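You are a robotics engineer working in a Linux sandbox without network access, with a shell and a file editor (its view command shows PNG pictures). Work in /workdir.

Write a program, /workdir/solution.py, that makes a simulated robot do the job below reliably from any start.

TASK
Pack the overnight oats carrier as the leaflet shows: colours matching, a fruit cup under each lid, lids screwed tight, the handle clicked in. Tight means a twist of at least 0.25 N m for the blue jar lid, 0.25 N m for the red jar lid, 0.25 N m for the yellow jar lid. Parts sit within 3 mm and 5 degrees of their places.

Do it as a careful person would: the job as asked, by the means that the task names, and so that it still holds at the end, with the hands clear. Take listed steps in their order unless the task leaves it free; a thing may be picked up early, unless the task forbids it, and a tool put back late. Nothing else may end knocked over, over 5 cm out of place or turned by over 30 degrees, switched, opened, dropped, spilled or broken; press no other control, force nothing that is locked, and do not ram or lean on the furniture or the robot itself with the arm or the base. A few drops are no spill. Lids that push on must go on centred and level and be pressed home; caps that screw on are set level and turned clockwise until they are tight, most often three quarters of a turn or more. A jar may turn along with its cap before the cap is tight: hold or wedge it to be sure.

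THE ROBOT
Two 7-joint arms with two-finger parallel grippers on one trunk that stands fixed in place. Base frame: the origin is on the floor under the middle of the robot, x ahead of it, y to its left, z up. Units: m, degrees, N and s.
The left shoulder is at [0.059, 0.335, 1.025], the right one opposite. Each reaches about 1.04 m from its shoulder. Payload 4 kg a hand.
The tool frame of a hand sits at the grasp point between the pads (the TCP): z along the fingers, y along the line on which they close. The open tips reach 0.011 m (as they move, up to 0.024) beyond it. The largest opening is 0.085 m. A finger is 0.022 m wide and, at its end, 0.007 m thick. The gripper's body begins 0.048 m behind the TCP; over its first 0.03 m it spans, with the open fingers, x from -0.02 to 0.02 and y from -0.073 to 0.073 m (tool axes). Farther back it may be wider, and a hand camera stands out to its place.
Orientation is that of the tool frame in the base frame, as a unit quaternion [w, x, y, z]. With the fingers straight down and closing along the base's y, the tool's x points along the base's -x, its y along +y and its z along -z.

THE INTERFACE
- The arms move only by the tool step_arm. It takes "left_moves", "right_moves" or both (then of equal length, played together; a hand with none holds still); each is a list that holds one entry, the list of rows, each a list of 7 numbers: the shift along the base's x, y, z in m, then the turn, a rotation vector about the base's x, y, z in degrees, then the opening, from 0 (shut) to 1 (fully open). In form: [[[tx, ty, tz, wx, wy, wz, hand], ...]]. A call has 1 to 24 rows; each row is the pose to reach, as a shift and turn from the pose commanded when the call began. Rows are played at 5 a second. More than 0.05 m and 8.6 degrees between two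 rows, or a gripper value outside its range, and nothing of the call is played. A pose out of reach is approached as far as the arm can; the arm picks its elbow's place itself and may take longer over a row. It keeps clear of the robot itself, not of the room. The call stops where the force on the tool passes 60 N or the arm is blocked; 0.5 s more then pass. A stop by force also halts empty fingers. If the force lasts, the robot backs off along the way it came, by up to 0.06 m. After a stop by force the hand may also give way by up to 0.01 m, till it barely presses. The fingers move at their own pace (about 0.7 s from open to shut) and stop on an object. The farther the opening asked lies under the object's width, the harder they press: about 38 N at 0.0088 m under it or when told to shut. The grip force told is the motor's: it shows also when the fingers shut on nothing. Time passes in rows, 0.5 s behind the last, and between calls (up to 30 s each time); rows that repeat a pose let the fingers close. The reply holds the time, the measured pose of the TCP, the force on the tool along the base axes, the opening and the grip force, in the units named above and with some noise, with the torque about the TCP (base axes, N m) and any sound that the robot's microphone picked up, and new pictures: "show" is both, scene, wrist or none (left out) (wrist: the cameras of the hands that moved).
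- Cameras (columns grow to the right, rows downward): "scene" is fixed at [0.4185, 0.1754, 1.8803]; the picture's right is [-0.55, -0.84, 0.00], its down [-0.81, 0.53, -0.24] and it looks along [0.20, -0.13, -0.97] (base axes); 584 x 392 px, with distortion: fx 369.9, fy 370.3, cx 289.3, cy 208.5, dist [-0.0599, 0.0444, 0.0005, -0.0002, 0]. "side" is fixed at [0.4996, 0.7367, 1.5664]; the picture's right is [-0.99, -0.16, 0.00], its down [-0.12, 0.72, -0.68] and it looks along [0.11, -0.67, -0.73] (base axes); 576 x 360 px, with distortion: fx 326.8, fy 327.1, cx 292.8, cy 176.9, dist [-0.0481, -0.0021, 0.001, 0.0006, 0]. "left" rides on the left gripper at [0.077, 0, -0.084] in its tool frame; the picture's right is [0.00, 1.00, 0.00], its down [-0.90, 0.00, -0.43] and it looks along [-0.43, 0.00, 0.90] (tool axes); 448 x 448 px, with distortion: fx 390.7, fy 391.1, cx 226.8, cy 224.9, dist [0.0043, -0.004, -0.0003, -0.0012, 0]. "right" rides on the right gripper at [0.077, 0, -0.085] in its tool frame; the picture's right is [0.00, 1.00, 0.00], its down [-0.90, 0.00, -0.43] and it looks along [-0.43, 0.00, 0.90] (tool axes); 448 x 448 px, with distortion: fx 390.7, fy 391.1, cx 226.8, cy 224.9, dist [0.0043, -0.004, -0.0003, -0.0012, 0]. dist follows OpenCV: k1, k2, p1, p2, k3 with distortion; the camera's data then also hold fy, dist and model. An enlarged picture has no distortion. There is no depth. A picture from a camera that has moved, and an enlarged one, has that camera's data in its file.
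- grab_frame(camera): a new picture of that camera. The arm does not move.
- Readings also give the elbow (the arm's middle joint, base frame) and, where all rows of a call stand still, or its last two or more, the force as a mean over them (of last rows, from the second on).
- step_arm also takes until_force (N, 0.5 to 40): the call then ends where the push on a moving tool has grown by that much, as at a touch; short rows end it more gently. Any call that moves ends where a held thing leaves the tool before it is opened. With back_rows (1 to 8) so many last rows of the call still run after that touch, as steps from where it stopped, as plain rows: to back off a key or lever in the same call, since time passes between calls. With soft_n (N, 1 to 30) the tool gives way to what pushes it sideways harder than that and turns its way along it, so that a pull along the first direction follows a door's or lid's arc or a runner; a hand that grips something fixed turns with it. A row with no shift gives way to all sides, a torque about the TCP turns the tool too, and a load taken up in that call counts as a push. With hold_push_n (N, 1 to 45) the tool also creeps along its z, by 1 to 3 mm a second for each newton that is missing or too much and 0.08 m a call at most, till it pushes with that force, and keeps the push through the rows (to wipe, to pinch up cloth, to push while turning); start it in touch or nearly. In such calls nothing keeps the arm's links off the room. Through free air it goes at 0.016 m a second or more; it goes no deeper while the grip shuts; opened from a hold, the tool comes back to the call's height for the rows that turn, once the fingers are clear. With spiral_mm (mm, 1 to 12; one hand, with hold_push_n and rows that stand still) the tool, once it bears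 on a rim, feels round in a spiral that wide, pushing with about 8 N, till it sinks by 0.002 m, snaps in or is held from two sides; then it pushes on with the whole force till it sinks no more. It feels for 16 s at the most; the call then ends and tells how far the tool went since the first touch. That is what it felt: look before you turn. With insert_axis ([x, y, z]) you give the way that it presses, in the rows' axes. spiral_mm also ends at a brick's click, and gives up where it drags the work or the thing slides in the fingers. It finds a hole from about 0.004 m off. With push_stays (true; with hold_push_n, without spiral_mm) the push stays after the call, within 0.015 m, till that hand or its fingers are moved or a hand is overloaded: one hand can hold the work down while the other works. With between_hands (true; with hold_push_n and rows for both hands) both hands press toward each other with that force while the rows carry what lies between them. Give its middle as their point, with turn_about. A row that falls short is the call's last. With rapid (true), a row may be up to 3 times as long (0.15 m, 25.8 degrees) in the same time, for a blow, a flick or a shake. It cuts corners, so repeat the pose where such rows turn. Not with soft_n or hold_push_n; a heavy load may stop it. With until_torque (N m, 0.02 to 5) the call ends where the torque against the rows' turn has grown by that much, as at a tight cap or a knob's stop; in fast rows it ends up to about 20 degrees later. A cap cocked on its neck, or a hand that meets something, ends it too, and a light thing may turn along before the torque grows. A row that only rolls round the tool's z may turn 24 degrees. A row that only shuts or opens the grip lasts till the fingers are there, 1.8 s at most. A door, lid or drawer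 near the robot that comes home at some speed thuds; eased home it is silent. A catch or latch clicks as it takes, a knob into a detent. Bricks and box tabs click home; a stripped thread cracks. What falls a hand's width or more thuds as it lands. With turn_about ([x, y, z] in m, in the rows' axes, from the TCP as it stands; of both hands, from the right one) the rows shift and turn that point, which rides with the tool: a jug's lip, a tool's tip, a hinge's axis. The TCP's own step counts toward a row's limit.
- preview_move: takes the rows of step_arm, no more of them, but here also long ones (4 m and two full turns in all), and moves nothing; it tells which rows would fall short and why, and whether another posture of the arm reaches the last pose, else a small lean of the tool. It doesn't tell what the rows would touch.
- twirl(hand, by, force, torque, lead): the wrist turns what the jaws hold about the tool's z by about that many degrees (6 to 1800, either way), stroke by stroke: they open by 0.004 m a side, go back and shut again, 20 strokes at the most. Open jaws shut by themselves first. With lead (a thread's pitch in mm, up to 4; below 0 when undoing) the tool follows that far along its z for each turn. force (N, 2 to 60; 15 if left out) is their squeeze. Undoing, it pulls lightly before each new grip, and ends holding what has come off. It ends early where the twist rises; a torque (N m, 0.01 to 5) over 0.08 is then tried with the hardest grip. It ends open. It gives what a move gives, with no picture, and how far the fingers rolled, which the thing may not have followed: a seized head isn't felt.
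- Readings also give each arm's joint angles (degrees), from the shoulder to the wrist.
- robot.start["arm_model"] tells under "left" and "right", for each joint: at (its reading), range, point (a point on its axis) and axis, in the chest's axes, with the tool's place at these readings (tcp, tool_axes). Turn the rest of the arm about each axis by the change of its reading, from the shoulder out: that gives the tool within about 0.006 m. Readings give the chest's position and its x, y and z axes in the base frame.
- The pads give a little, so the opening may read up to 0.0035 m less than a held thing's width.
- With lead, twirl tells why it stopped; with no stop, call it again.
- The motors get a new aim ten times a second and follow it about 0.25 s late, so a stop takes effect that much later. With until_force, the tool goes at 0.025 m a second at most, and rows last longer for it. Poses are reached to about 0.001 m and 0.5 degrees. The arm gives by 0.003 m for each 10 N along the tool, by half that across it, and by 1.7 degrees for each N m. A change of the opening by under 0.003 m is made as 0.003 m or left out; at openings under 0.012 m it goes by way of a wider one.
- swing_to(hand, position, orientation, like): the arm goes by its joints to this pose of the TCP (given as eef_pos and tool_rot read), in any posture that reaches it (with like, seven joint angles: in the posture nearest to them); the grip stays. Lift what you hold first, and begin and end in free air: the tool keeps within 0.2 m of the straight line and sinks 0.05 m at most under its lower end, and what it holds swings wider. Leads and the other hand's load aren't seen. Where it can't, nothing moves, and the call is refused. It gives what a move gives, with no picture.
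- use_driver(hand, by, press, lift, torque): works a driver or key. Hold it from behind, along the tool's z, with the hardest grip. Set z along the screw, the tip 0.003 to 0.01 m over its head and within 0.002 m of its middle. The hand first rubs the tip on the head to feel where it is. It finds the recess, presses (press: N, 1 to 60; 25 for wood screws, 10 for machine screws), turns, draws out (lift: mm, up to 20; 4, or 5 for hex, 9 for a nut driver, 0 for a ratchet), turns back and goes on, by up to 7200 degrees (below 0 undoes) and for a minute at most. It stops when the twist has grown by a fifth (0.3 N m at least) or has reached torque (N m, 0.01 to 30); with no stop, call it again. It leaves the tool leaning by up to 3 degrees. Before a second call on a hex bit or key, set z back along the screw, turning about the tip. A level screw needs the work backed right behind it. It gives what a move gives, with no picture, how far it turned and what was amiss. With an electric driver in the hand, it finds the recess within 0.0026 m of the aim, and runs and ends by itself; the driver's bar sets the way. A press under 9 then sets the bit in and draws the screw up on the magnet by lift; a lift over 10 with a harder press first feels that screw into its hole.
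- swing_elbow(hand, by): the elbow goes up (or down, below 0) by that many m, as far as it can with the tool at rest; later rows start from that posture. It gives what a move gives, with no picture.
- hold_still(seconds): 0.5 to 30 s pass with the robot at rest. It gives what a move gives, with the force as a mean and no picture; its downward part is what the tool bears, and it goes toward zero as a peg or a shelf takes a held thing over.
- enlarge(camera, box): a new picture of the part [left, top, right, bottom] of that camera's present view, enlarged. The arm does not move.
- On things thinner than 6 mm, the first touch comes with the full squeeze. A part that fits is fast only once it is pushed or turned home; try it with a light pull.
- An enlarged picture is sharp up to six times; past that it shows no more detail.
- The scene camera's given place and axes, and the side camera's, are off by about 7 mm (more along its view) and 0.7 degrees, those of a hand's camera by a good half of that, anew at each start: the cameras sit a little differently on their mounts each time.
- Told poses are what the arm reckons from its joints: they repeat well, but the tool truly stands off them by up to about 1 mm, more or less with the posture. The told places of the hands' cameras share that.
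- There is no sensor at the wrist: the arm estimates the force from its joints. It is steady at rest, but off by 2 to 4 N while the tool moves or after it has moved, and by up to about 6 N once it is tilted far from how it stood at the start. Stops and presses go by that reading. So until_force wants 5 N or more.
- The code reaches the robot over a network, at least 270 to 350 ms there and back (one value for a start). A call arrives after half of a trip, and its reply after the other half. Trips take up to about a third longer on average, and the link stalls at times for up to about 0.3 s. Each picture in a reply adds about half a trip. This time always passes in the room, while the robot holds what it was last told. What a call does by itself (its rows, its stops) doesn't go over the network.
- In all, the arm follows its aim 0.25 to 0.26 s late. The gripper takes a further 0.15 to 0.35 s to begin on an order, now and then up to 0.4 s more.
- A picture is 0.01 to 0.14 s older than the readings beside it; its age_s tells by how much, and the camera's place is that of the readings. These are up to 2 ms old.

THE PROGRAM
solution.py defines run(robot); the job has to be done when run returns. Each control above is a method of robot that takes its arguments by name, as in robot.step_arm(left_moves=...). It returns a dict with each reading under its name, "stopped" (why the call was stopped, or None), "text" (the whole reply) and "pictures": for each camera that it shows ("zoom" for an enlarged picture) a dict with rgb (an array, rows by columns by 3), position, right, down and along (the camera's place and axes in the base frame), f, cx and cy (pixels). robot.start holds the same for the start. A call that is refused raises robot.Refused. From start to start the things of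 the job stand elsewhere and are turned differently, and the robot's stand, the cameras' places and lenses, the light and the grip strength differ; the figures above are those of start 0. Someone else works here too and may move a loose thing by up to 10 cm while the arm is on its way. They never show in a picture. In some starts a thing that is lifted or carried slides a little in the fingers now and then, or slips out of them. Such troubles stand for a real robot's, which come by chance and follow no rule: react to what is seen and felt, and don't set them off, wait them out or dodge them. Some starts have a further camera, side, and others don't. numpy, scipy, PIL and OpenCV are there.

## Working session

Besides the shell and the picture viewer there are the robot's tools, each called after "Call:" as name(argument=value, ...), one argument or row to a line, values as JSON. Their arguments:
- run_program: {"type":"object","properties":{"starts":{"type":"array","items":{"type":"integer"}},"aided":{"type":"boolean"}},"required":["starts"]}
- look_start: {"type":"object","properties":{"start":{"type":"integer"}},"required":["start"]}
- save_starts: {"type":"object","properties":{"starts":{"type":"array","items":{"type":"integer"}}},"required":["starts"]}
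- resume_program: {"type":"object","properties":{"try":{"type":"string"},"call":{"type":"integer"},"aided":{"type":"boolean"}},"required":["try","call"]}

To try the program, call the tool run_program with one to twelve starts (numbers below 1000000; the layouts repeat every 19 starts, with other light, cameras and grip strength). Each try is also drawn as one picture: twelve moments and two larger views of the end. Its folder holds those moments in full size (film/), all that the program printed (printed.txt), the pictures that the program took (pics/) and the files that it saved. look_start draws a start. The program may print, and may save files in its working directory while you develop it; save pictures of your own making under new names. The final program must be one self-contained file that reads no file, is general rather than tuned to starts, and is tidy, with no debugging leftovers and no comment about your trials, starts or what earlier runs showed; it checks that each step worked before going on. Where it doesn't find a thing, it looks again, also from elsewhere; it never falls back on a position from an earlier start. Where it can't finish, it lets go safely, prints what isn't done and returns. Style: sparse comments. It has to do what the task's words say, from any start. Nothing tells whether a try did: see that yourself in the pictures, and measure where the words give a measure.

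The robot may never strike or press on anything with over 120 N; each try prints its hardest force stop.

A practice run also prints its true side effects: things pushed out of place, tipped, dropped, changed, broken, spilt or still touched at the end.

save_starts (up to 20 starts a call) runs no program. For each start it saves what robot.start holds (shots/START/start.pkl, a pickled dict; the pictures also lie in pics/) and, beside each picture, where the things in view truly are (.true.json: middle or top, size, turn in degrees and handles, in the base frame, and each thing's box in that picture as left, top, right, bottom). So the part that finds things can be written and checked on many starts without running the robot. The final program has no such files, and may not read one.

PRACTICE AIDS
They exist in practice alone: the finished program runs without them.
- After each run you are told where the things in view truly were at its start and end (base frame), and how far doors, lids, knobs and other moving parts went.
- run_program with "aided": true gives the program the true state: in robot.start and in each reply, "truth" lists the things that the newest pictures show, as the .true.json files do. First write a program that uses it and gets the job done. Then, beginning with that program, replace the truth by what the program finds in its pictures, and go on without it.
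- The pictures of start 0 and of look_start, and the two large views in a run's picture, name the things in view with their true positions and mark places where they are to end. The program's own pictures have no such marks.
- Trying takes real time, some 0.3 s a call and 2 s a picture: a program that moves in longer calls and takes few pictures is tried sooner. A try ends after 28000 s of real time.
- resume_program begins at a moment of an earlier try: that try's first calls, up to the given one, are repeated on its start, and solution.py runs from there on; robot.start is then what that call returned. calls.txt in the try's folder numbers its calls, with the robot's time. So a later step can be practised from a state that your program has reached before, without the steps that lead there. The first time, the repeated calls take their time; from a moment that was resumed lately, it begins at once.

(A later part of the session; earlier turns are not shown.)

```bash
cd /workdir && wc -l src/*.py && cat src/a_base.py src/b_vision.py
```

```text
   188 src/a_base.py
   246 src/b_vision.py
   220 src/c_arm.py
   199 src/d_parts.py
   213 src/e_find.py
   314 src/f_cell.py
   138 src/g_plan.py
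   389 src/h_pack.py
    73 src/y_debug.py
    17 src/z_run.py
  1997 total
"""Pack the overnight oats carrier: jars, fruit cups, lids, ice packs, spoons, handle.

The hand cameras are calibrated on the carrier, and parts are located by fitting their outlines.
A planner picks grasps that suit both ends of a move, setting a part down on the way where it
has to be stood up or passed to the other hand. Poses are 4x4 matrices; units are m and degrees.
"""
import functools
import itertools
import re

import cv2
import numpy as np
from scipy.optimize import least_squares
from scipy.spatial.transform import Rotation

HANDS = ('left', 'right')
X, Y, Z = np.eye(3)
MM = 0.001


class Trouble(Exception):
    """A step did not go as expected."""


# ---------------------------------------------------------------- geometry

def norm(v):
    return np.linalg.norm(v, axis=-1)


def unit(v):
    v = np.asarray(v, float)
    return v / np.maximum(norm(v), 1e-12)[..., None]


def dot(a, b):
    return np.sum(a * b, axis=-1)


def rot(axis, degrees):
    return Rotation.from_rotvec(np.multiply.outer(degrees, unit(axis)), degrees=True).as_matrix()


def rotvec(R):
    return Rotation.from_matrix(R).as_rotvec(degrees=True)


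def pose(R=np.eye(3), p=(0, 0, 0)):
    R, p = np.asarray(R, float), np.asarray(p, float)
    T = np.zeros(np.broadcast_shapes(R.shape[:-2], p.shape[:-1]) + (4, 4))
    T[..., :3, :3], T[..., :3, 3], T[..., 3, 3] = R, p, 1
    return T


def inv(T):
    return np.linalg.inv(T)


def place(T, points):
    return points @ np.swapaxes(T[..., :3, :3], -1, -2) + T[..., None, :3, 3]


def shifted(T, by):
    return pose(T[..., :3, :3], T[..., :3, 3] + by)


def nudged(T, twist):
    """T shifted by twist[:3] and turned about its own origin by twist[3:] (radians)."""
    return pose(Rotation.from_rotvec(twist[..., 3:]).as_matrix() @ T[..., :3, :3], T[..., :3, 3] + twist[..., :3])


def random_turns(rng, count):
    return Rotation.from_quat(rng.normal(size=(count, 4))).as_matrix()


def twist_to(A, B):
    """The twist that nudges A onto B."""
    return np.r_[B[:3, 3] - A[:3, 3], np.radians(rotvec(B[:3, :3] @ A[:3, :3].T))]


def angle(a, b):
    return np.degrees(np.arccos(np.clip(dot(unit(a), unit(b)), -1, 1)))


def apart(A, B):
    return norm(A[:3, 3] - B[:3, 3]), norm(rotvec(A[:3, :3] @ B[:3, :3].T))


def heading(v):
    return np.degrees(np.arctan2(v[..., 1], v[..., 0]))


def wrap(degrees, period=360):
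    return (degrees + period / 2) % period - period / 2


def turned_onto(T, a, b):
    """T turned about its origin, by the least angle, so that direction a becomes b."""
    return pose(rot(np.cross(a, b) + 1e-12 * X, angle(a, b)) @ T[:3, :3], T[:3, 3])


class Solids:
    """Boxes, each cut by a cylinder round its own z: rows of (pose, half sizes, radius)."""

    def __init__(self, rows):
        self.rows = list(rows)
        self.frames = np.array([r[0] for r in self.rows]).reshape(-1, 4, 4)
        self.half = np.array([r[1] for r in self.rows], float).reshape(-1, 3)
        self.radius = np.array([r[2] for r in self.rows], float)

    def __add__(self, other):
        return Solids(self.rows + other.rows)

    def at(self, T):
        return Solids((T @ frame, half, radius) for frame, half, radius in self.rows)

    def scaled(self, factor):
        return Solids((pose(frame[:3, :3], frame[:3, 3] * factor), np.multiply(half, factor), radius * factor)
                      for frame, half, radius in self.rows)

    def corners(self, grow=0.0):
        """For each solid, points that span it."""
        ring = rot(Z, np.arange(0, 360, 22.5)) @ X
        spans = []
        for frame, half, radius in zip(self.frames, self.half + grow, self.radius + grow):
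            flat = np.clip(ring * 9, -half, half)
            flat = ring * radius if radius <= half[:2].min() else flat * np.minimum(1, radius / norm(flat))[:, None]
            spans.append(place(frame, np.vstack([flat + half * Z, flat - half * Z])))
        return spans

    def local(self, points, pick=slice(None)):
        frames = self.frames[pick]
        return (points - frames[:, None, :3, 3]) @ frames[:, :3, :3]

    def distances(self, points, pick=slice(None)):
        p = self.local(points, pick)
        x, y, z = np.moveaxis(np.abs(p) - self.half[pick, None], -1, 0)

        def join(a, b):
            return np.hypot(np.maximum(a, 0), np.maximum(b, 0)) + np.minimum(np.maximum(a, b), 0)
        flat = np.maximum(join(x, y), np.hypot(p[..., 0], p[..., 1]) - self.radius[pick, None])
        return join(flat, z)

    def clearance(self, balls, most=0.03):
        """Free gap of each set of balls (..., n, xyzr), counted up to most."""
        flat = balls.reshape(-1, 4)
        gaps = np.full(len(flat), float(most))
        extent = (np.abs(self.frames[:, :3, :3]) @ self.half[..., None])[..., 0] + most
        low, high = flat[:, :3] - flat[:, 3:], flat[:, :3] + flat[:, 3:]
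        start, end = self.frames[:, :3, 3] - extent, self.frames[:, :3, 3] + extent
        for i in np.flatnonzero(np.all((start < high.max(0)) & (end > low.min(0)), axis=1)):
            near = np.flatnonzero(low[:, 2] < end[i, 2])
            near = near[np.all((low[near] < end[i]) & (high[near] > start[i]), axis=1)]
            gaps[near] = np.minimum(gaps[near], self.distances(flat[near, :3], [i])[0] - flat[near, 3])
        return gaps.reshape(balls.shape[:-1]).min(-1)

    def hide(self, eye, points, slack=1.2 * MM):
        """Which points lie behind a solid, seen from eye."""
        if not self.rows or not len(points):
            return np.zeros(len(points), bool)
        o = self.local(eye[None])
        d = self.local(points) - o
        length = norm(d)
        d = d / length[..., None] + 1e-9
        half = self.half[:, None] - 0.2 * MM
        a, b = (-half - o) / d, (half - o) / d
        enter, leave = np.minimum(a, b).max(-1), np.maximum(a, b).min(-1)
        dd, od = dot(d[..., :2], d[..., :2]), dot(o[..., :2], d[..., :2])
        root = od ** 2 - dd * (dot(o[..., :2], o[..., :2]) - (self.radius[:, None] - 0.2 * MM) ** 2)
        span = np.sqrt(np.maximum(root, 0))
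        enter = np.maximum(enter, (-od - span) / dd)
        leave = np.minimum(leave, (-od + span) / dd)
        return np.any((root > 0) & (enter < leave) & (enter > 0) & (enter < length - slack), axis=0)


def block(half, centre=(0, 0, 0), radius=9e3, R=np.eye(3)):
    return pose(R, centre), half, radius


def post(radius, z0, z1, x=0.0, y=0.0):
    return block((radius, radius, (z1 - z0) / 2), (x, y, (z0 + z1) / 2), radius)


def rod(radius, a, b):
    a, b = np.array(a, float), np.array(b, float)
    return block((radius, radius, norm(b - a) / 2), (a + b) / 2, radius, turned_onto(np.eye(4), Z, b - a)[:3, :3])


# ---------------------------------------------------------------- outlines and their fit to pictures

PLAIN, RED, BLUE, YELLOW, CYAN, GREY, SLATE, LIGHT, DARK, OWN = range(10)
# Columns of an edge table: point, tangent, normals of both faces, outward direction, tint, crease flag.
POINT, TANGENT, FACE_A, FACE_B, OUT = (slice(i, i + 3) for i in range(0, 15, 3))
TINT, CREASE = 15, 16
COARSE, NEAR, FINE = (np.array(reaches) * MM for reaches in ((12, 8, 5, 3, 1.5), (6, 3, 1.5), (3, 1.5, 1)))


def rounded(hx, hy, r, n=5):
    """Corners of a rounded rectangle, anticlockwise."""
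    corners = []
    for k, (sx, sy) in enumerate(((1, 1), (-1, 1), (-1, -1), (1, -1))):
        a = np.radians(90 * k + np.linspace(0, 90, n + 1))
        corners += list(np.c_[sx * (hx - r) + r * np.cos(a), sy * (hy - r) + r * np.sin(a)])
    return np.array(corners)


def box(hx, hy, x=0.0, y=0.0):
    return np.array([(x + hx, y + hy), (x - hx, y + hy), (x - hx, y - hy), (x + hx, y - hy)])


def oval(rx, ry=None, x=0.0, y=0.0, n=40):
    a = np.linspace(0, 2 * np.pi, n, endpoint=False)
    return np.c_[x + rx * np.cos(a), y + (ry or rx) * np.sin(a)]


def edge_rows(*columns):
    n = len(columns[0])
    return np.hstack([np.broadcast_to(c, (n, 3 if i < 5 else 1)) for i, c in enumerate(columns)])


def wall_normals(shape):
    sides = np.c_[np.roll(shape, -1, 0) - shape, np.zeros(len(shape))]
    return sides, unit(np.cross(sides, Z))


def rim(shape, z, up, tint, crease=False, hollow=False, painted=False, step=3.0):
    """The edge where a prism's wall meets its top (up 1) or bottom (up -1)."""
    sides, normals = wall_normals(shape)
    counts = np.maximum(1, np.round(norm(sides) / step)).astype(int)
    i = np.repeat(np.arange(len(shape)), counts)
    t = np.concatenate([(np.arange(c) + 0.5) / c for c in counts])[:, None]
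    wall = normals[i] * (-1 if hollow else 1)
    points = np.c_[shape, np.full(len(shape), z)][i] + sides[i] * t
    if painted:
        return edge_rows(points, unit(sides[i]), wall, 0 * Z, up * Z, tint, 0)
    return edge_rows(points, unit(sides[i]), wall, up * Z, wall + up * Z, tint, crease)


def flanks(shape, z0, z1, tint, step=3.0):
    """The upright edges of a prism."""
    after = wall_normals(shape)[1]
    before = np.roll(after, 1, 0)
    n = max(2, round((z1 - z0) / step))
    return np.vstack([edge_rows(np.c_[shape, np.full(len(shape), z)], Z, before, after, before + after, tint, 0)
                      for z in z0 + (z1 - z0) * (np.arange(n) + 0.5) / n])


def prism(shape, z0, z1, tint, crease=False):
    return np.vstack([rim(shape, z0, -1, tint), rim(shape, z1, 1, tint, crease), flanks(shape, z0, z1, tint)])


def moved_edges(T, edges):
    out = edges.copy()
    out[:, :15] = (edges[:, :15].reshape(-1, 5, 3) @ T[:3, :3].T).reshape(-1, 15)
    out[:, POINT] += T[:3, 3]
    return out


def is_tinted(edges):
    return (edges[:, TINT] > PLAIN) & (edges[:, TINT] < LIGHT)


def ramp(value, low, high):
    return np.clip((value - low) / (high - low), 0, 1)


def camera_pose(picture):
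    return pose(np.column_stack([picture[k] for k in ('right', 'down', 'along')]), picture['position'])


class Outline:
    """The edges of a thing, and the solids with which it blocks the sight."""

    def __init__(self, edges, opaque, on_hand=False):
        self.edges, self.opaque, self.on_hand = edges, opaque, on_hand


class View:
    """An enlarged picture from a hand camera, with how much each pixel looks like each tint."""

    def __init__(self, picture, arm):
        self.arm, self.gap, self.told = arm, arm.gap, camera_pose(picture)
        self.tool = self.told @ inv(CAMERA)
        self.f, self.centre = picture['f'], np.array([picture['cx'], picture['cy']])
        self.rgb = cv2.GaussianBlur(picture['rgb'].astype(np.float32), (0, 0), 0.7)
        self.size = np.array(self.rgb.shape[1::-1])
        self.recalibrate()
        red, green, blue = np.moveaxis(np.log(cv2.GaussianBlur(self.rgb, (0, 0), 0.6) + 15), -1, 0)
        metal = (cv2.dilate(self.clear, np.ones((21, 21))) == 0) & (self.rgb[..., 1] > 90)
        if metal.sum() > 100:
            arm.cast = np.clip([np.median((channel - green)[metal]) for channel in (red, blue)], -0.08, 0.08)
        u, v = red - green - arm.cast[0], blue - green - arm.cast[1]
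        grey, shade = ramp(v - u, -0.24, -0.12), ramp(self.rgb[..., 1], 180, 90)
        self.tints = np.array([0 * u, ramp(u + 0.3 * np.minimum(v, 0), 0.25, 0.55),
                               ramp(v - np.maximum(u, 0) - 0.06 * shade, 0.04, 0.28),
                               ramp(-v - np.maximum(1.7 * u, 0.22) - 0.25 * shade, 0.06, 0.22),
                               ramp(-u - 2 * np.maximum(v, 0) - 0.15 * shade, 0.08, 0.22),
                               grey, grey * ramp(np.percentile(red, 75) - red, 0.2, 0.4)])

    def move_to(self, T):
        self.pose, self.eye = T, T[:3, 3]

    def recalibrate(self):
        self.move_to(self.told @ self.arm.mount)
        self.clear = np.ones(self.size[::-1], np.uint8)
        balls = moved_balls(self.tool, gripper_balls(self.gap))
        for centre, depth, radius in zip(*self.project(balls[:, :3]), balls[:, 3]):
            if depth > 0.045:
                cv2.circle(self.clear, tuple(centre.astype(int)), int(self.f * (radius * 1.1 + MM) / depth), 0, -1)

    def project(self, points):
        c = (points - self.eye) @ self.pose[:3, :3]
        return c[..., :2] / np.maximum(c[..., 2:], 1e-3) * self.f + self.centre, c[..., 2]

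    def on_level(self, pixel, z):
        ray = self.pose[:3, :3] @ np.r_[(pixel - self.centre) / self.f, 1]
        return self.eye + ray * (z - self.eye[2]) / min(ray[2], -1e-3)

    def shows(self, points, on_hand=False):
        pixels, depth = self.project(points)
        inside = np.all((pixels > 4) & (pixels < self.size - 5), axis=-1) & (depth > 0.03)
        column, row = np.clip(pixels, 0, self.size - 1).astype(int).T
        return inside & ((self.clear[row, column] > 0) | on_hand)

    def visible(self, outline, T, others):
        """The edges that this view should show of an outline at pose T."""
        sight = unit(place(inv(T), self.eye[None]) - outline.edges[:, POINT])
        a, b = dot(sight, outline.edges[:, FACE_A]), dot(sight, outline.edges[:, FACE_B])
        crease = (a > 0.1) & (b > 0.1) & (outline.edges[:, CREASE] > 0)
        keep = np.where(outline.edges[:, FACE_B].any(axis=1), (a > 0) != (b > 0), a > 0.27) | crease
        edges = moved_edges(T, outline.edges[keep])
        edges[crease[keep] & is_tinted(edges), TINT] = PLAIN
        edges[crease[keep], OUT] = edges[crease[keep], FACE_A]
        edges = edges[self.shows(edges[:, POINT], outline.on_hand)]
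        edges = edges[~outline.opaque.hide(place(inv(T), self.eye[None])[0], place(inv(T), edges[:, POINT]))]
        return edges[~others.hide(self.eye, edges[:, POINT])]

    def stain(self, tint, explained, faint):
        """The pixels that have a tint and lie outside the explained solids."""
        mask = (self.tints[tint] > faint).astype(np.uint8) & self.clear
        for corners in explained.corners(2 * MM):
            pixels, depth = self.project(corners)
            if depth.min() > 0.02:
                cv2.fillConvexPoly(mask, cv2.convexHull(pixels.astype(np.int32)), 0)
        return cv2.morphologyEx(mask, cv2.MORPH_OPEN, np.ones((2, 2), np.uint8))

    def patches(self, tint, explained, faint=0.5):
        contours = cv2.findContours(self.stain(tint, explained, faint), cv2.RETR_EXTERNAL, cv2.CHAIN_APPROX_SIMPLE)[0]
        return [contour[:, 0] - 0.5 for contour in contours if cv2.contourArea(contour) > 160 * faint]

    def match(self, edges, reach, on_hand=False):
        """Search across each edge; gives normals, found pixels, weights and m per pixel."""
        pixels, depth = self.project(edges[:, POINT])
        tangent = unit(self.project(edges[:, POINT] + MM * edges[:, TANGENT])[0] - pixels)
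        normal = tangent[:, ::-1] * [1, -1]
        normal[dot(self.project(edges[:, POINT] + MM * edges[:, OUT])[0] - pixels, normal) < 0] *= -1
        scale = np.median(depth) / self.f
        span = int(np.clip(reach / scale, 3, 70))
        steps = np.arange(-span - 3, span + 4)
        grid = (pixels[:, None] + normal[:, None] * steps[:, None]).astype(np.float32)

        def sample(image):
            return sum(cv2.remap(image, (grid + k * tangent[:, None]).astype(np.float32), None, cv2.INTER_LINEAR,
                                 borderMode=cv2.BORDER_REPLICATE) for k in (-1.5, 0, 1.5)) / 3
        profile = sample(self.rgb)
        change = (profile[:, 4:-2] - profile[:, 2:-4]) / 2
        slope = norm(change)
        tint = edges[:, TINT].astype(int)
        fall = np.ones_like(slope)
        for t in np.unique(tint):
            if t in (LIGHT, DARK):
                fall[tint == t] = change[tint == t].sum(-1) * (1 if t == DARK else -1) > 0
            elif t != PLAIN:
                p = sample(self.tints[t])[tint == t]
                fall[tint == t] = (p[:, :-6] + p[:, 1:-5] - p[:, 5:-1] - p[:, 6:]) / 2
        peak = np.zeros_like(slope, bool)
        peak[:, 1:-1] = (slope[:, 1:-1] >= slope[:, :-2]) & (slope[:, 1:-1] > slope[:, 2:])
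        free = (cv2.remap(self.clear, grid[:, 3:-3], None, cv2.INTER_NEAREST) > 0) | on_hand
        score = (peak & free & (fall > 0.3) & (slope > 3.5)) * np.minimum(fall, 0.7) * np.sqrt(slope)
        score = score * np.exp(-0.7 * (steps[3:-3] / span) ** 2)
        best, row = np.clip(score.argmax(1), 1, 2 * span - 1), np.arange(len(edges))
        a, b, c = slope[row, best - 1], slope[row, best], slope[row, best + 1]
        offset = best - span + np.clip(0.5 * (a - c) / np.minimum(a - 2 * b + c, -1e-6), -1, 1)
        weight = (score[row, best] > 0) * np.where(is_tinted(edges), 1, np.minimum(b / 20, 0.6))
        return normal, pixels + normal * offset[:, None], weight, scale


class Fit:
    """A fitted pose, its information matrix, and how many of the edges due were found."""

    def __init__(self, T, information, counts):
        self.pose, self.information = T, information
        counts = np.array(counts, float).reshape(-1, 4)
        self.due, self.found = counts[:, :2].sum(0) + counts[:, 2:].sum(0) / 2
        self.share = self.found / (self.due + 4)
        self.merit = self.share * self.found ** 0.2
        self.witnesses = int(np.sum((counts[:, 1] >= 8) & (counts[:, 1] > 0.4 * counts[:, 0])))


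def fit_outline(outline, T, views, others, reaches, spread=(30, 30, 30, 30, 30, 30), frame=None):
    """Move T till the edges lie on the pictures'; spread (mm and degrees, in frame) holds it near T."""
    start, lever = T, np.eye(6)
    if frame is not None:
        lever[:3, 3:] = np.cross(np.eye(3), (frame - T)[:3, 3]).T
        lever = np.kron(np.eye(2), frame[:3, :3].T) @ lever
    stiffness = lever.T @ np.diag(np.r_[np.multiply(spread[:3], MM), np.radians(spread[3:])] ** -2.0) @ lever
    for reach in reaches:
        seen = []
        for view in views:
            edges = view.visible(outline, T, others)
            if reach > 3.5 * MM and is_tinted(edges).any():
                edges = edges[is_tinted(edges)]
            if len(edges):
                seen.append((view, place(inv(T), edges[:, POINT]), is_tinted(edges),
                             *view.match(edges, reach, outline.on_hand)))
        for _ in range(3):
            H, g, counts = stiffness.copy(), stiffness @ twist_to(T, start), []
            for view, local, tinted, normal, found, weight, scale in seen:
                points = place(T, local)
                pixels, depth = view.project(points)
                error = dot(found - pixels, normal) * scale
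                along = np.c_[normal, -dot(normal, pixels - view.centre) / view.f] @ view.pose[:3, :3].T
                along *= (view.f * scale / np.maximum(depth, 0.02))[:, None]
                J = np.c_[along, np.cross(points - T[:3, 3], along)]
                w = weight / (1 + (error / max(reach / 2.5, 0.8 * scale)) ** 2) ** 2
                w *= 20 / max(len(w), 60) / (0.1 * MM + 0.3 * scale) ** 2
                H += J.T @ (J * w[:, None])
                g += J.T @ (w * error)
                hit = (weight > 0) & (np.abs(error) < 0.6 * MM + 0.9 * scale)
                counts.append((tinted.sum(), hit[tinted].sum(), (~tinted).sum(), hit[~tinted].sum()))
            T = nudged(T, np.linalg.solve(H, g))
    return Fit(T, H, counts)
```

```bash
cd /workdir && cat src/c_arm.py src/d_parts.py
```

```text
# ---------------------------------------------------------------- arms

UPPER_ARM, FOREARM, WRIST_TO_TCP = 0.4208, 0.3143, 0.3095
MAX_GAP = 0.0853
DOWN = np.diag([1.0, -1.0, -1.0])
CAMERA = pose(rot(Y, -25.5) @ rot(Z, 90), [0.0768, 0, -0.0847])
REST_JOINTS = [-20, 8, 0, 100, 0, 72, 20]


def tip_reach(gap):
    """How far the finger tips stand beyond the TCP at this opening."""
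    return min(0.024, np.sqrt(0.05715 ** 2 - (gap / 2 - 0.005) ** 2) - 0.032)


def gripper_balls(gap):
    """The hand as balls (x, y, z, radius) in the tool frame."""
    g, tip = gap / 2 / MM, tip_reach(gap) / MM
    finger = [(x, g + 3.7, tip - back, 3.7) for x in (-7.6, 0, 7.6) for back in (3.5, 9.5, 15.5, 21.5, 27.5, 34)]
    finger += [(x, g + 7.5, tip - back, 5) for x in (-3, 3) for back in (11, 18, 25, 32)]
    finger += [(x, g + y, tip - back, 8) for x in (-7, 7) for y, back in ((8, 44), (16, 49), (24, 51))]
    for t in np.linspace(0.2, 1, 5):
        finger += [(x, (g + 24) * (1 - t) + (54 + g / 6) * t, (tip - 51) * (1 - t) - (60 + g / 1.8) * t, 9) for x in (-8, 8)]
    for t in (0.3, 0.6):
        finger += [(x, (g + 8) * (1 - t) + 13 * t, (tip - 44) * (1 - t) - 75 * t, 8) for x in (-11.5, 11.5)]
    body = [(x, y, -58, 10) for x in (-9, 9) for y in (-14, 0, 14)]
    body += [(0, y, -82, 21) for y in (-42, -21, 0, 21, 42)]
    body += [(0, 0, -back, r) for back, r in ((122, 42), (150, 42), (190, 45), (230, 48), (270, 52), (310, 58))]
    body += [(79, 0, -99, 22), (53, 0, -113, 10)]
    body += [(-43, y, -back, 17) for y in (-13, 13) for back in (92, 110)]
    body += [(62, y, -150, 21) for y in (-32, 0, 32)]
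    return np.array(finger + [(x, -y, z, r) for x, y, z, r in finger] + body) * MM


def as_balls(points):
    return np.concatenate([points, np.zeros_like(points[..., :1])], axis=-1)


def moved_balls(T, balls):
    centres = place(T, balls[:, :3])
    return np.concatenate([centres, np.broadcast_to(balls[:, 3:], centres.shape[:-1] + (1,))], axis=-1)


def backed(T, by):
    return shifted(T, -by * T[..., :3, 2])


def yaw_and_lean(R):
    """Split a tool orientation into a turn about the vertical and a lean that turns with it."""
    q = Rotation.from_matrix(R @ DOWN).as_quat()
    yaw = wrap(2 * np.degrees(np.arctan2(q[2], q[3])))
    return yaw, rotvec(rot(Z, -yaw) @ R @ DOWN)


def blend(A, B, extra_turn=0, pivot=0.0, step=0.02, level=True):
    """Poses from A to B; the point pivot behind the TCP goes straight, and a level load may stay level."""
    (yaw_a, lean_a), (yaw_b, lean_b) = yaw_and_lean(A[:3, :3]), yaw_and_lean(B[:3, :3])
    turn = wrap(yaw_b - yaw_a) + extra_turn
    n = int(max(norm(A[:3, 3] - B[:3, 3]) / step, (abs(turn) + norm(lean_b - lean_a)) / (step * 300))) + 1
    t = np.linspace(0, 1, n + 1)[:, None]
    if not level:
        lean_a, lean_b = rot(Z, -turn * t[:, 0]) @ lean_a, rot(Z, turn * (1 - t[:, 0])) @ lean_b
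    leans = Rotation.from_rotvec(lean_a * (1 - t) + lean_b * t, degrees=True).as_matrix()
    R = rot(Z, yaw_a + turn * t[:, 0]) @ leans @ DOWN
    return backed(pose(R, backed(A, pivot)[:3, 3] * (1 - t) + backed(B, pivot)[:3, 3] * t), -pivot)


def aim_camera(target, direction, distance, roll):
    """Tool poses whose camera looks at target; roll is the heading of the picture's top."""
    along = unit(direction)
    top = rot(Z, roll) @ X
    down = -unit(top - along * dot(top, along)[..., None])
    R = np.stack(np.broadcast_arrays(np.cross(down, along), down, along), axis=-1)
    return pose(R, target - along * distance) @ inv(CAMERA)


class Arm:
    """One arm: its reach, its readings and its basic moves."""

    def __init__(self, robot, name):
        self.robot, self.name = robot, name
        self.reading = robot.start
        self.shoulder = np.add(robot.start['chest position'], robot.start['arm_model'][name]['point'][0]) + 0.1284 * Z
        self.side = np.sign(self.shoulder[1])
        self.rest = pose(DOWN, self.shoulder + [0.33, 0.12 * self.side, 0.03])
        self.opening = 1.0
        self.mount, self.cast = np.eye(4), np.zeros(2)
        self.load = self.hold = None
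        self.width = self.held_gap = 0.0
        self.engaged = self.snapped = False
        self.tries = 0
        self.bias = (camera_pose(robot.start['pictures'][name]) @ inv(CAMERA))[:3, 3] - self.read('eef_pos')
        self.aim, self.trust = self.pose, 0

    def read(self, key):
        return np.array(self.reading[f'{self.name}_{key}'], float)

    @property
    def pose(self):
        R = Rotation.from_quat(np.roll(self.read('tool_rot'), -1)).as_matrix()
        return pose(R, self.read('eef_pos') + self.bias)

    @property
    def gap(self):
        return float(self.read('finger_gap'))

    @property
    def wound(self):
        joints = self.read('joint angles')
        return abs(joints[0]) > 115 or abs(joints[2]) > 100 or abs(joints[4]) > 140 or joints[5] < 0

    def posture(self, T):
        """Shoulder to wrist distance and the three wrist joints, with the elbow up."""
        x, z = T[..., :3, 0], T[..., :3, 2]
        line = backed(T, WRIST_TO_TCP)[..., :3, 3] - self.shoulder
        reach, line = norm(line), unit(line)
        side = unit(np.cross(Z, line))
        c = np.clip((FOREARM ** 2 + reach ** 2 - UPPER_ARM ** 2) / (2 * FOREARM * reach), -1, 1)[..., None]
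        fore = c * line - np.sqrt(1 - c ** 2) * np.cross(line, side)
        hinge = unit(np.cross(fore, z))
        twist = np.degrees(np.arctan2(dot(z, side), dot(z, np.cross(side, fore))))
        roll = np.degrees(np.arctan2(dot(x, hinge), dot(x, np.cross(z, hinge))))
        return reach, twist, angle(fore, z), roll

    def strain(self, T):
        """0 in an easy posture, 1 at the edge of what the arm should be asked to do."""
        reach, twist, bend, roll = self.posture(T)
        return np.max([0 * reach, (reach - 0.64) / 0.085, (0.40 - reach) / 0.10, (np.abs(twist) - 60) / 45,
                       (35 - bend) / 20, (bend - 90) / 22, (np.abs(roll) - 110) / 48], axis=0)

    def drawn_in(self, T, span):
        """The poses, moved level toward the shoulder wherever the wrist is farther from it than span."""
        line = backed(T, WRIST_TO_TCP)[..., :3, 3] - self.shoulder
        excess = norm(line[..., :2]) - np.sqrt(np.maximum(span ** 2 - line[..., 2] ** 2, 0))
        return shifted(T, -unit(line * [1, 1, 0]) * np.maximum(excess, 0)[..., None])

    def balls(self, gap, padding=0.0):
        """The hand with its load."""
        load = [moved_balls(self.hold, self.load.kind.balls + [0, 0, 0, padding])] if self.load else []
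        return np.vstack([gripper_balls(gap), *load])

    @property
    def solids(self):
        hand = Solids([block((25, 70, 50), (0, 0, -30)), block((85, 55, 45), (20, 0, -120)),
                       post(58, -370, -160)]).scaled(MM).at(self.pose)
        return hand + hand.at(pose(p=-0.08 * Z)) if self.load else hand

    def call(self, control, **options):
        try:
            reply = getattr(self.robot, control)(**options)
        except self.robot.Refused as refusal:
            raise Trouble(f'{control} was refused: {refusal}') from None
        self.reading = {**self.reading, **reply}
        self.snapped |= bool(re.search('heard:.*(snap|click)', reply['text']))
        trace(self, control, options, reply)  #DBG
        return reply

    def snap(self):
        width = self.robot.start['pictures'][self.name]['rgb'].shape[1::-1]
        view = View(self.call('enlarge', camera=self.name, box=[0, 0, *width])['pictures']['zoom'], self)
        # The camera's place is steadier than the readings, and the commanded pose isn't told at all.
        self.bias = self.bias + (view.tool - self.pose)[:3, 3] / 10
        self.trust = min(self.trust + 1, 5)
        log('   aim', twist_to(self.aim, view.tool) * np.r_[[1000] * 3, [57.3] * 3], self.trust, self.bias / MM)  #DBG
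        self.aim = nudged(self.aim, twist_to(self.aim, view.tool) / self.trust)
        keep(view, self)  #DBG
        return view

    def resync(self):
        self.aim, self.trust = self.pose, 0

    def play(self, poses, **options):
        """One step_arm call through the poses; tells why it stopped, if it did."""
        twists = [twist_to(self.aim, T) for T in poses]
        rows = [[*twist[:3].tolist(), *np.degrees(twist[3:]).tolist(), self.opening] for twist in twists]
        stopped = self.call('step_arm', **{f'{self.name}_moves': [rows]}, **options)['stopped']
        self.aim = poses[-1]
        off = apart(self.aim, self.pose)[0]
        if stopped or off > 4 * MM or 'hold_push_n' in options:
            self.resync()
        return stopped or ('fell short' if off > 0.015 else None)

    def follow(self, path, speed=0.04, **options):
        """Run along a path, easing in and out; speed is in m a row."""
        path = np.concatenate([self.aim[None], path])
        twists = np.array([twist_to(A, B) for A, B in zip(path, path[1:])])
        way = np.r_[0, np.cumsum(np.maximum(norm(twists[:, :3]) / speed, np.degrees(norm(twists[:, 3:])) / 7.5) + 1e-6)]
        steps = np.ones(int(way[-1] + 1.6))
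        steps[[0, -1]] = 0.7 if len(steps) > 2 else 1
        marks = np.interp(np.cumsum(steps) / steps.sum() * way[-1], way, np.arange(len(way)))
        poses = [nudged(path[i], twists[i] * (u - i)) for u in marks for i in [min(int(u), len(twists) - 1)]]
        for chunk in np.array_split(poses, (len(poses) + 22) // 23):
            first = np.degrees(norm(twist_to(self.aim, chunk[0])[3:])) > 8.3 or apart(self.aim, chunk[0])[0] > 0.048
            lead_in = [nudged(self.aim, twist_to(self.aim, chunk[0]) / 2)] * int(first)
            stopped = self.play([*lead_in, *chunk], **options)
            if stopped:
                return stopped
        return None

    def line(self, T, speed=0.02, **options):
        return self.follow(T[None], speed, **options)

    def roll(self, by, step, **options):
        """Turn the upright tool about its own axis in rows of step degrees; gives how far, and any stop."""
        before, angles = heading(self.pose[:3, 0]), np.linspace(0, by, int(np.ceil(abs(by) / step)) + 1)[1:]
        stopped = self.play(self.aim @ pose(rot(Z, angles)), **options)
        return wrap(before - heading(self.pose[:3, 0]) - by / 2) + by / 2, stopped

    def set_gap(self, gap):
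        self.opening = float(np.clip(gap / MAX_GAP, 0, 1))

    def grip(self, gap):
        self.set_gap(gap)
        self.play([self.aim] * 2)

    def swing_home(self):
        self.call('swing_to', hand=self.name, position=self.rest[:3, 3].tolist(), like=REST_JOINTS,
                  orientation=np.roll(Rotation.from_matrix(self.rest[:3, :3]).as_quat(), 1).tolist())
        self.resync()


# ---------------------------------------------------------------- the kit (sizes in mm)

COLOURS = {'blue': BLUE, 'red': RED, 'yellow': YELLOW}
PITCH, FLOOR, POCKET_X, TUBE_X, SLOT_X, SLOT_Y, SOCKET_Y = 78, 6, -24, 23, 53, 48, 124
FINGER_ROOM = 3.5 * MM


def pinches(width, closing, approach, points, tilts, bites, cost=0.0, skew=4):
    """Grasps (tool pose, width, cost) with the tips a bite beyond a point, tilted about the closing line."""
    grasps = []
    for point, tilt, bite, side in itertools.product(points, tilts, bites, (1, -1)):
        z = rot(closing, tilt) @ approach
        x = np.cross(closing, z)
        aside = skew * np.sin(np.radians(2 * tilt)) * (bite < 8)
        centre = (point + z * bite - x * aside) * MM - z * tip_reach(width * MM)
        T = pose(np.column_stack([side * x, side * np.array(closing), z]), centre)
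        grasps.append((T, width * MM, cost + (max(bites) - bite) / 30 + norm(np.subtract(point, points[0])) / 60))
    return grasps


class Kind:
    """A sort of part: how it looks, the room it takes, how it rests and how it may be held."""

    def __init__(self, edges, solids, opaque=None, centre=(0, 0, 0), turns=(np.eye(3),), rests=((Z, 360),),
                 twin=None, grasps=(), depth=0, tint=OWN, holders=(), rank=0, slack=3, faint=0.5,
                 give=(0.7, 0.3, 0.7, 0.5, 0.8, 0.5), sag=0, capture=1.4, paint=None):
        self.edges = np.vstack(edges)
        self.edges[:, POINT] *= MM
        self.solids, self.opaque = Solids(solids).scaled(MM), Solids(solids if opaque is None else opaque).scaled(MM)
        self.paint = {key: Solids(rows).scaled(MM) for key, rows in (paint or {OWN: solids}).items()}
        self.hull, self.rank = np.unique(np.vstack(self.solids.corners()).round(5), axis=0), rank
        sparse = np.unique((self.edges[:, POINT] / 0.015).round(), axis=0, return_index=True)[1]
        self.balls = as_balls(np.vstack([self.hull, self.edges[sparse, POINT]]))
        self.centre, self.depth, self.tint = np.multiply(centre, MM), depth * MM, tint
        self.slack, self.faint, self.give, self.sag, self.capture = slack * MM, faint, give, sag * MM, capture * MM
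        self.fastens, self.slender, self.round = slack > 3, bool(holders), len(turns) > 8
        self.turns, self.holders = pose(np.array(turns)), Solids(holders).scaled(MM)
        self.rests = [(turned_onto(np.eye(4), up, Z), period) for up, period in rests]
        self.twin = None if twin is None else pose(rot(twin, 180), self.centre - rot(twin, 180) @ self.centre)
        kept = []
        for T, width, cost in grasps:
            alike = kept and np.abs(self.turns[:, None] @ np.array([k[0] for k in kept]) - T).max((2, 3)).min() < 1e-5
            if not alike and self.solids.clearance(moved_balls(T, gripper_balls(width + 2 * FINGER_ROOM))) > 2 * MM:
                end_on = ramp(np.abs(unit((T @ CAMERA)[:3, 3])[2]), 0.9, 0.98)
                kept.append((T, width, cost + 1.5 * end_on))
        self.grasps, self.widths, self.costs = (np.array([k[i] for k in kept]) for i in range(3))


def carrier_kind():
    edges, solids = [rim(box(70, 138), FLOOR, 1, DARK, step=9), rim(box(70, 138), 0, -1, DARK, step=9)], []

    def pocket(hx, hy, x, y, tint):
        for z, up in ((26, 1), (FLOOR + 0.5, -1)):
            edges.append(rim(box(hx + 3, hy + 3, x, y), z, up, tint, step=5))
            edges.append(rim(box(hx, hy, x, y), z, up, tint, hollow=True, step=5))
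        for s in (1, -1):
            solids.append(block((1.5, hy + 3, 13), (x + s * (hx + 1.5), y, 13)))
            solids.append(block((hx + 3, 1.5, 13), (x, y + s * (hy + 1.5), 13)))

    def tube(bore, x, y, z, tint):
        edges.append(prism(oval(10.5, None, x, y, 20), FLOOR + 0.5, z, tint))
        edges.append(rim(oval(bore, None, x, y, 16), z, 1, LIGHT, crease=True, hollow=True))
        solids.append(post(10.5, 0, z, x, y))
    paint = {}
    for tint, row in zip(COLOURS.values(), (1, 0, -1)):
        pocket(26.2, 26.2, POCKET_X, row * PITCH, tint)
        tube(6.6, TUBE_X, row * PITCH, 34, tint)
        paint[tint] = solids[-5:]
    for side in (1, -1):
        pocket(10.1, 36.15, SLOT_X, side * SLOT_Y, LIGHT)
        tube(6.35, 0, side * SOCKET_Y, 28, LIGHT)
    grasps = [grasp for side in (1, -1) for yaw in (0, -20, 20) for grasp in pinches(
        21, rot(Z, yaw) @ X, -Z, [(0, side * SOCKET_Y, 23)], range(-60, 61, 15), (9,), abs(yaw) / 100)]
    return Kind(edges, solids + [block((70, 138, FLOOR / 2), (0, 0, FLOOR / 2))], grasps=grasps, paint=paint)


def jar_kind():
    band = rounded(25.2, 25.2, 8.4)
    return Kind([rim(band, 28, -1, OWN, painted=True), rim(band, 40, 1, OWN, painted=True), flanks(band, 28, 40, PLAIN),
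                 prism(rounded(23.1, 23.1, 7.7), 3, 46, PLAIN, crease=True)],
                [block((25.5, 25.5, 27.5), (0, 0, 27.5), 32.5), post(23.3, 55, 70)],
                opaque=[block((22.8, 22.8, 21.3), (0, 0, 24.5), 29), block((25, 25, 6), (0, 0, 34), 31.5)],
                centre=(0, 0, 34), turns=rot(Z, [0, 90, 180, 270]), rests=((Z, 90), (X, 360), (-Z, 90)), twin=X,
                grasps=pinches(50, Y, -Z, [(0, 0, 34), (0, 0, 42), (0, 0, 48)], range(-135, 136, 15), (16, 6)),
                depth=20, rank=3, faint=0.2, paint={OWN: [block((25.5, 25.5, 6), (0, 0, 34), 32.5)]})


def cup_kind():
    return Kind([prism(oval(22.45), 14, 26, OWN, crease=True), rim(oval(20.6), 26, 1, LIGHT, crease=True, hollow=True, step=1.5),
                 flanks(oval(18), 0, 14, OWN), rim(oval(18), 0, -1, OWN)],
                [post(22.5, 14, 26), post(18, 0, 14)], centre=(0, 0, 15), turns=rot(Z, np.arange(0, 360, 15)),
                rests=((Z, 15), (-Z, 15), (rot(Y, -18) @ X, 360)), twin=X,
                grasps=pinches(45, Y, -Z, [(0, 0, 21), (0, 0, 22.5)], range(-135, 136, 15), (5.5,))
                + pinches(45, Y, -Z, [(0, 0, 15.5)], range(120, 241, 15), (5.5,), 0.5, skew=-4), depth=14, rank=1)


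def lid_kind():
    return Kind([rim(oval(28.8), 0, -1, OWN), rim(oval(28.3), 28.5, 1, OWN, crease=True), flanks(oval(29), 2, 26, OWN),
                 rim(oval(24.5), 0, -1, PLAIN, crease=True, hollow=True)],
                [post(29, 0, 29)], opaque=[post(28, 0.5, 28)], centre=(0, 0, 14.3), turns=rot(Z, np.arange(0, 360, 15)),
                rests=((Z, 15), (-Z, 15), (X, 360)), twin=X,
                grasps=pinches(57, Y, -Z, [(0, 0, 15), (0, 0, 19)], range(-135, 136, 15), (9, 5)), depth=28, slack=7)


def pack_kind():
    half, r = np.array([35, 9, 29]), 2.5
    edges = [moved_edges(pose(np.roll(np.eye(3), k, 0)), flanks(rounded(a, b, r, 3), r - c, c - r, OWN))
             for k in range(3) for a, b, c in [np.roll(half, -k)]]
    around = range(-90, 91, 15)
    return Kind(edges, [block(half)], opaque=[block(half - 1)], turns=[np.eye(3), *rot(np.eye(3), 180)],
                rests=((Z, 180), (Y, 180), (X, 180)),
                grasps=pinches(18, Y, -Z, [(0, 0, 8), (0, 0, 14)], around, (8,))
                + pinches(70, X, -Z, [(0, 0, 6), (0, 0, 14)], around, (10, 3), 0.3)
                + pinches(58, Z, -X, [(6, 0, 0)], around, (10, 3), 0.3), depth=20)


def spoon_kind():
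    bowl = pose(rot(Y, -90), (-3, 0, 87))
    return Kind([flanks(oval(6, n=24), 1.5, 62, OWN), rim(oval(5, n=16), 0.3, -1, OWN),
                 moved_edges(bowl, np.vstack([rim(oval(17, 12, n=30), 0, 1, OWN), rim(oval(17, 12, n=30), -1, -1, OWN)]))],
                [post(6, 0, 72), block((3, 12, 17), (0, 0, 87))], opaque=[post(5.8, 0, 62), post(4, 62, 72), block((2, 8, 12), (0, 0, 87))],
                centre=(0, 0, 55), rests=((Z, 360), (X, 360), (-X, 360)), twin=Z,
                grasps=pinches(6, X, -Z, [(0, 0, 88), (0, 0, 93)], range(-60, 61, 10), (10,))
                + [grasp for roll in range(-30, 31, 15) for grasp in pinches(
                    12, rot(Z, roll) @ Y, -Z, [(0, 0, 52)], range(-120, 121, 15), (3, 0.5), 1 + abs(roll) / 100)],
                depth=28, holders=[post(11, 0, 20)], rank=2, give=(0.1, 0.3, 0.1, 0.7, 0.05, 0.5), sag=20, capture=2)


def handle_kind():
    bend = [(0, SOCKET_Y - 30 + 30 * np.cos(a), 105 + 30 * np.sin(a)) for a in np.radians(np.linspace(0, 90, 5))]
    line = np.array([(0, SOCKET_Y, 0), *bend, (0, 45, 135)])
    tubes = [rod(6, a * flip, b * flip) for a, b in zip(line, line[1:]) for flip in ((1, 1, 1), (1, -1, 1))]
    sleeve = rod(10, (0, -45, 135), (0, 45, 135))
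    edges = [moved_edges(frame, flanks(oval(6, n=24), -half[2], half[2], GREY, step=5)) for frame, half, _ in tubes]
    grasps = [grasp for roll in range(-90, 91, 10) for grasp in pinches(
        20, rot(Y, roll) @ X, rot(Y, roll) @ -Z, [(0, 0, 135)], (0, -20, 20), (12,), abs(roll) / 90)]
    edges += [moved_edges(sleeve[0], edge) for edge in (
        flanks(oval(10, n=24), -42, 42, SLATE), rim(oval(7.5, n=24), 45, 1, SLATE), rim(oval(7.5, n=24), -45, -1, SLATE))]
    return Kind(edges, tubes + [sleeve],
                centre=(0, 0, 135), turns=rot(Z, [0, 180]), rests=((Z, 180), (X, 360)), grasps=grasps, depth=22, tint=SLATE,
                holders=[post(11, 0, 20, 0, side * SOCKET_Y) for side in (1, -1)], rank=4, slack=7,
                give=(0.5, 0.2, 0.5, 0.1, 0.5, 0.1), sag=10)


def pad_outline(gap):
    """The far edges and tips of both finger pads, in the tool frame."""
    pad = rim(rounded(11.2, 30, 5.6, 4), 0, 1, DARK, step=2)
    pad = pad[(pad[:, 1] > -4) & ((pad[:, 0] < 0) | (pad[:, 1] > 28))]
    pad[:, POINT], pad[:, OUT], pad[:, FACE_A], pad[:, FACE_B] = pad[:, POINT] * MM, pad[:, FACE_A], Z, -Z
    sides = [pose(rot(X, 90), (0, s * (gap / 2 + 0.2 * MM), tip_reach(gap) - 29.6 * MM)) for s in (1, -1)]
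    return Outline(np.vstack([moved_edges(side, pad) for side in sides]), Solids([]), on_hand=True)


class Part(Outline):
    """One thing of the kit; seat is its place in the carrier's frame."""

    def __init__(self, name, kind, tint=None, seat=(0, 0, 0)):
        self.name, self.kind, self.tint = name, kind, tint or kind.tint
        super().__init__(kind.edges.copy(), kind.opaque)
        self.edges[self.edges[:, TINT] == OWN, TINT] = self.tint
        self.standing = Outline(self.edges[self.edges[:, 2] > 22 * MM], self.opaque) if kind.slender else self
        self.seat = pose(p=np.multiply(seat, MM))
        self.pose = self.base = self.holder = self.stage = None
        self.packed = self.tight = False
        self.proud = self.turned = 0.0

    def paint(self, tint):
        """The solids of it that have this tint."""
        return self.kind.paint.get(OWN if tint == self.tint else tint, Solids([])).at(self.pose)

    @property
    def done(self):
        return self.packed and (self.tight or not self.kind.fastens)

    @property
    def middle(self):
        return place(self.pose, self.kind.centre[None])[0]

    @property
    def solids(self):
        return self.kind.solids.at(self.pose)


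def kit():
    """The parts in the leaflet's order."""
    jar, cup, lid, pack, spoon = jar_kind(), cup_kind(), lid_kind(), pack_kind(), spoon_kind()

    def three(noun, kind, x, z):
        return [Part(f'{colour} {noun}', kind, tint, (x, row * PITCH, FLOOR + z))
                for (colour, tint), row in zip(COLOURS.items(), (1, 0, -1))]
    packs = [Part(f'{hand} ice pack', pack, CYAN, (SLOT_X, side * SLOT_Y, FLOOR + 29)) for hand, side in zip(HANDS, (1, -1))]
    for part in packs:
        part.seat[:3, :3] = rot(Z, 90)
    jars, cups, lids = three('jar', jar, POCKET_X, 0), three('cup', cup, POCKET_X, 56), three('lid', lid, POCKET_X, 56)
    for part, base in zip(cups + lids, jars + jars):
        part.base = base
    return jars + cups + lids + packs + three('spoon', spoon, TUBE_X, 0) + [Part('handle', handle_kind(), seat=(0, 0, FLOOR))]
```

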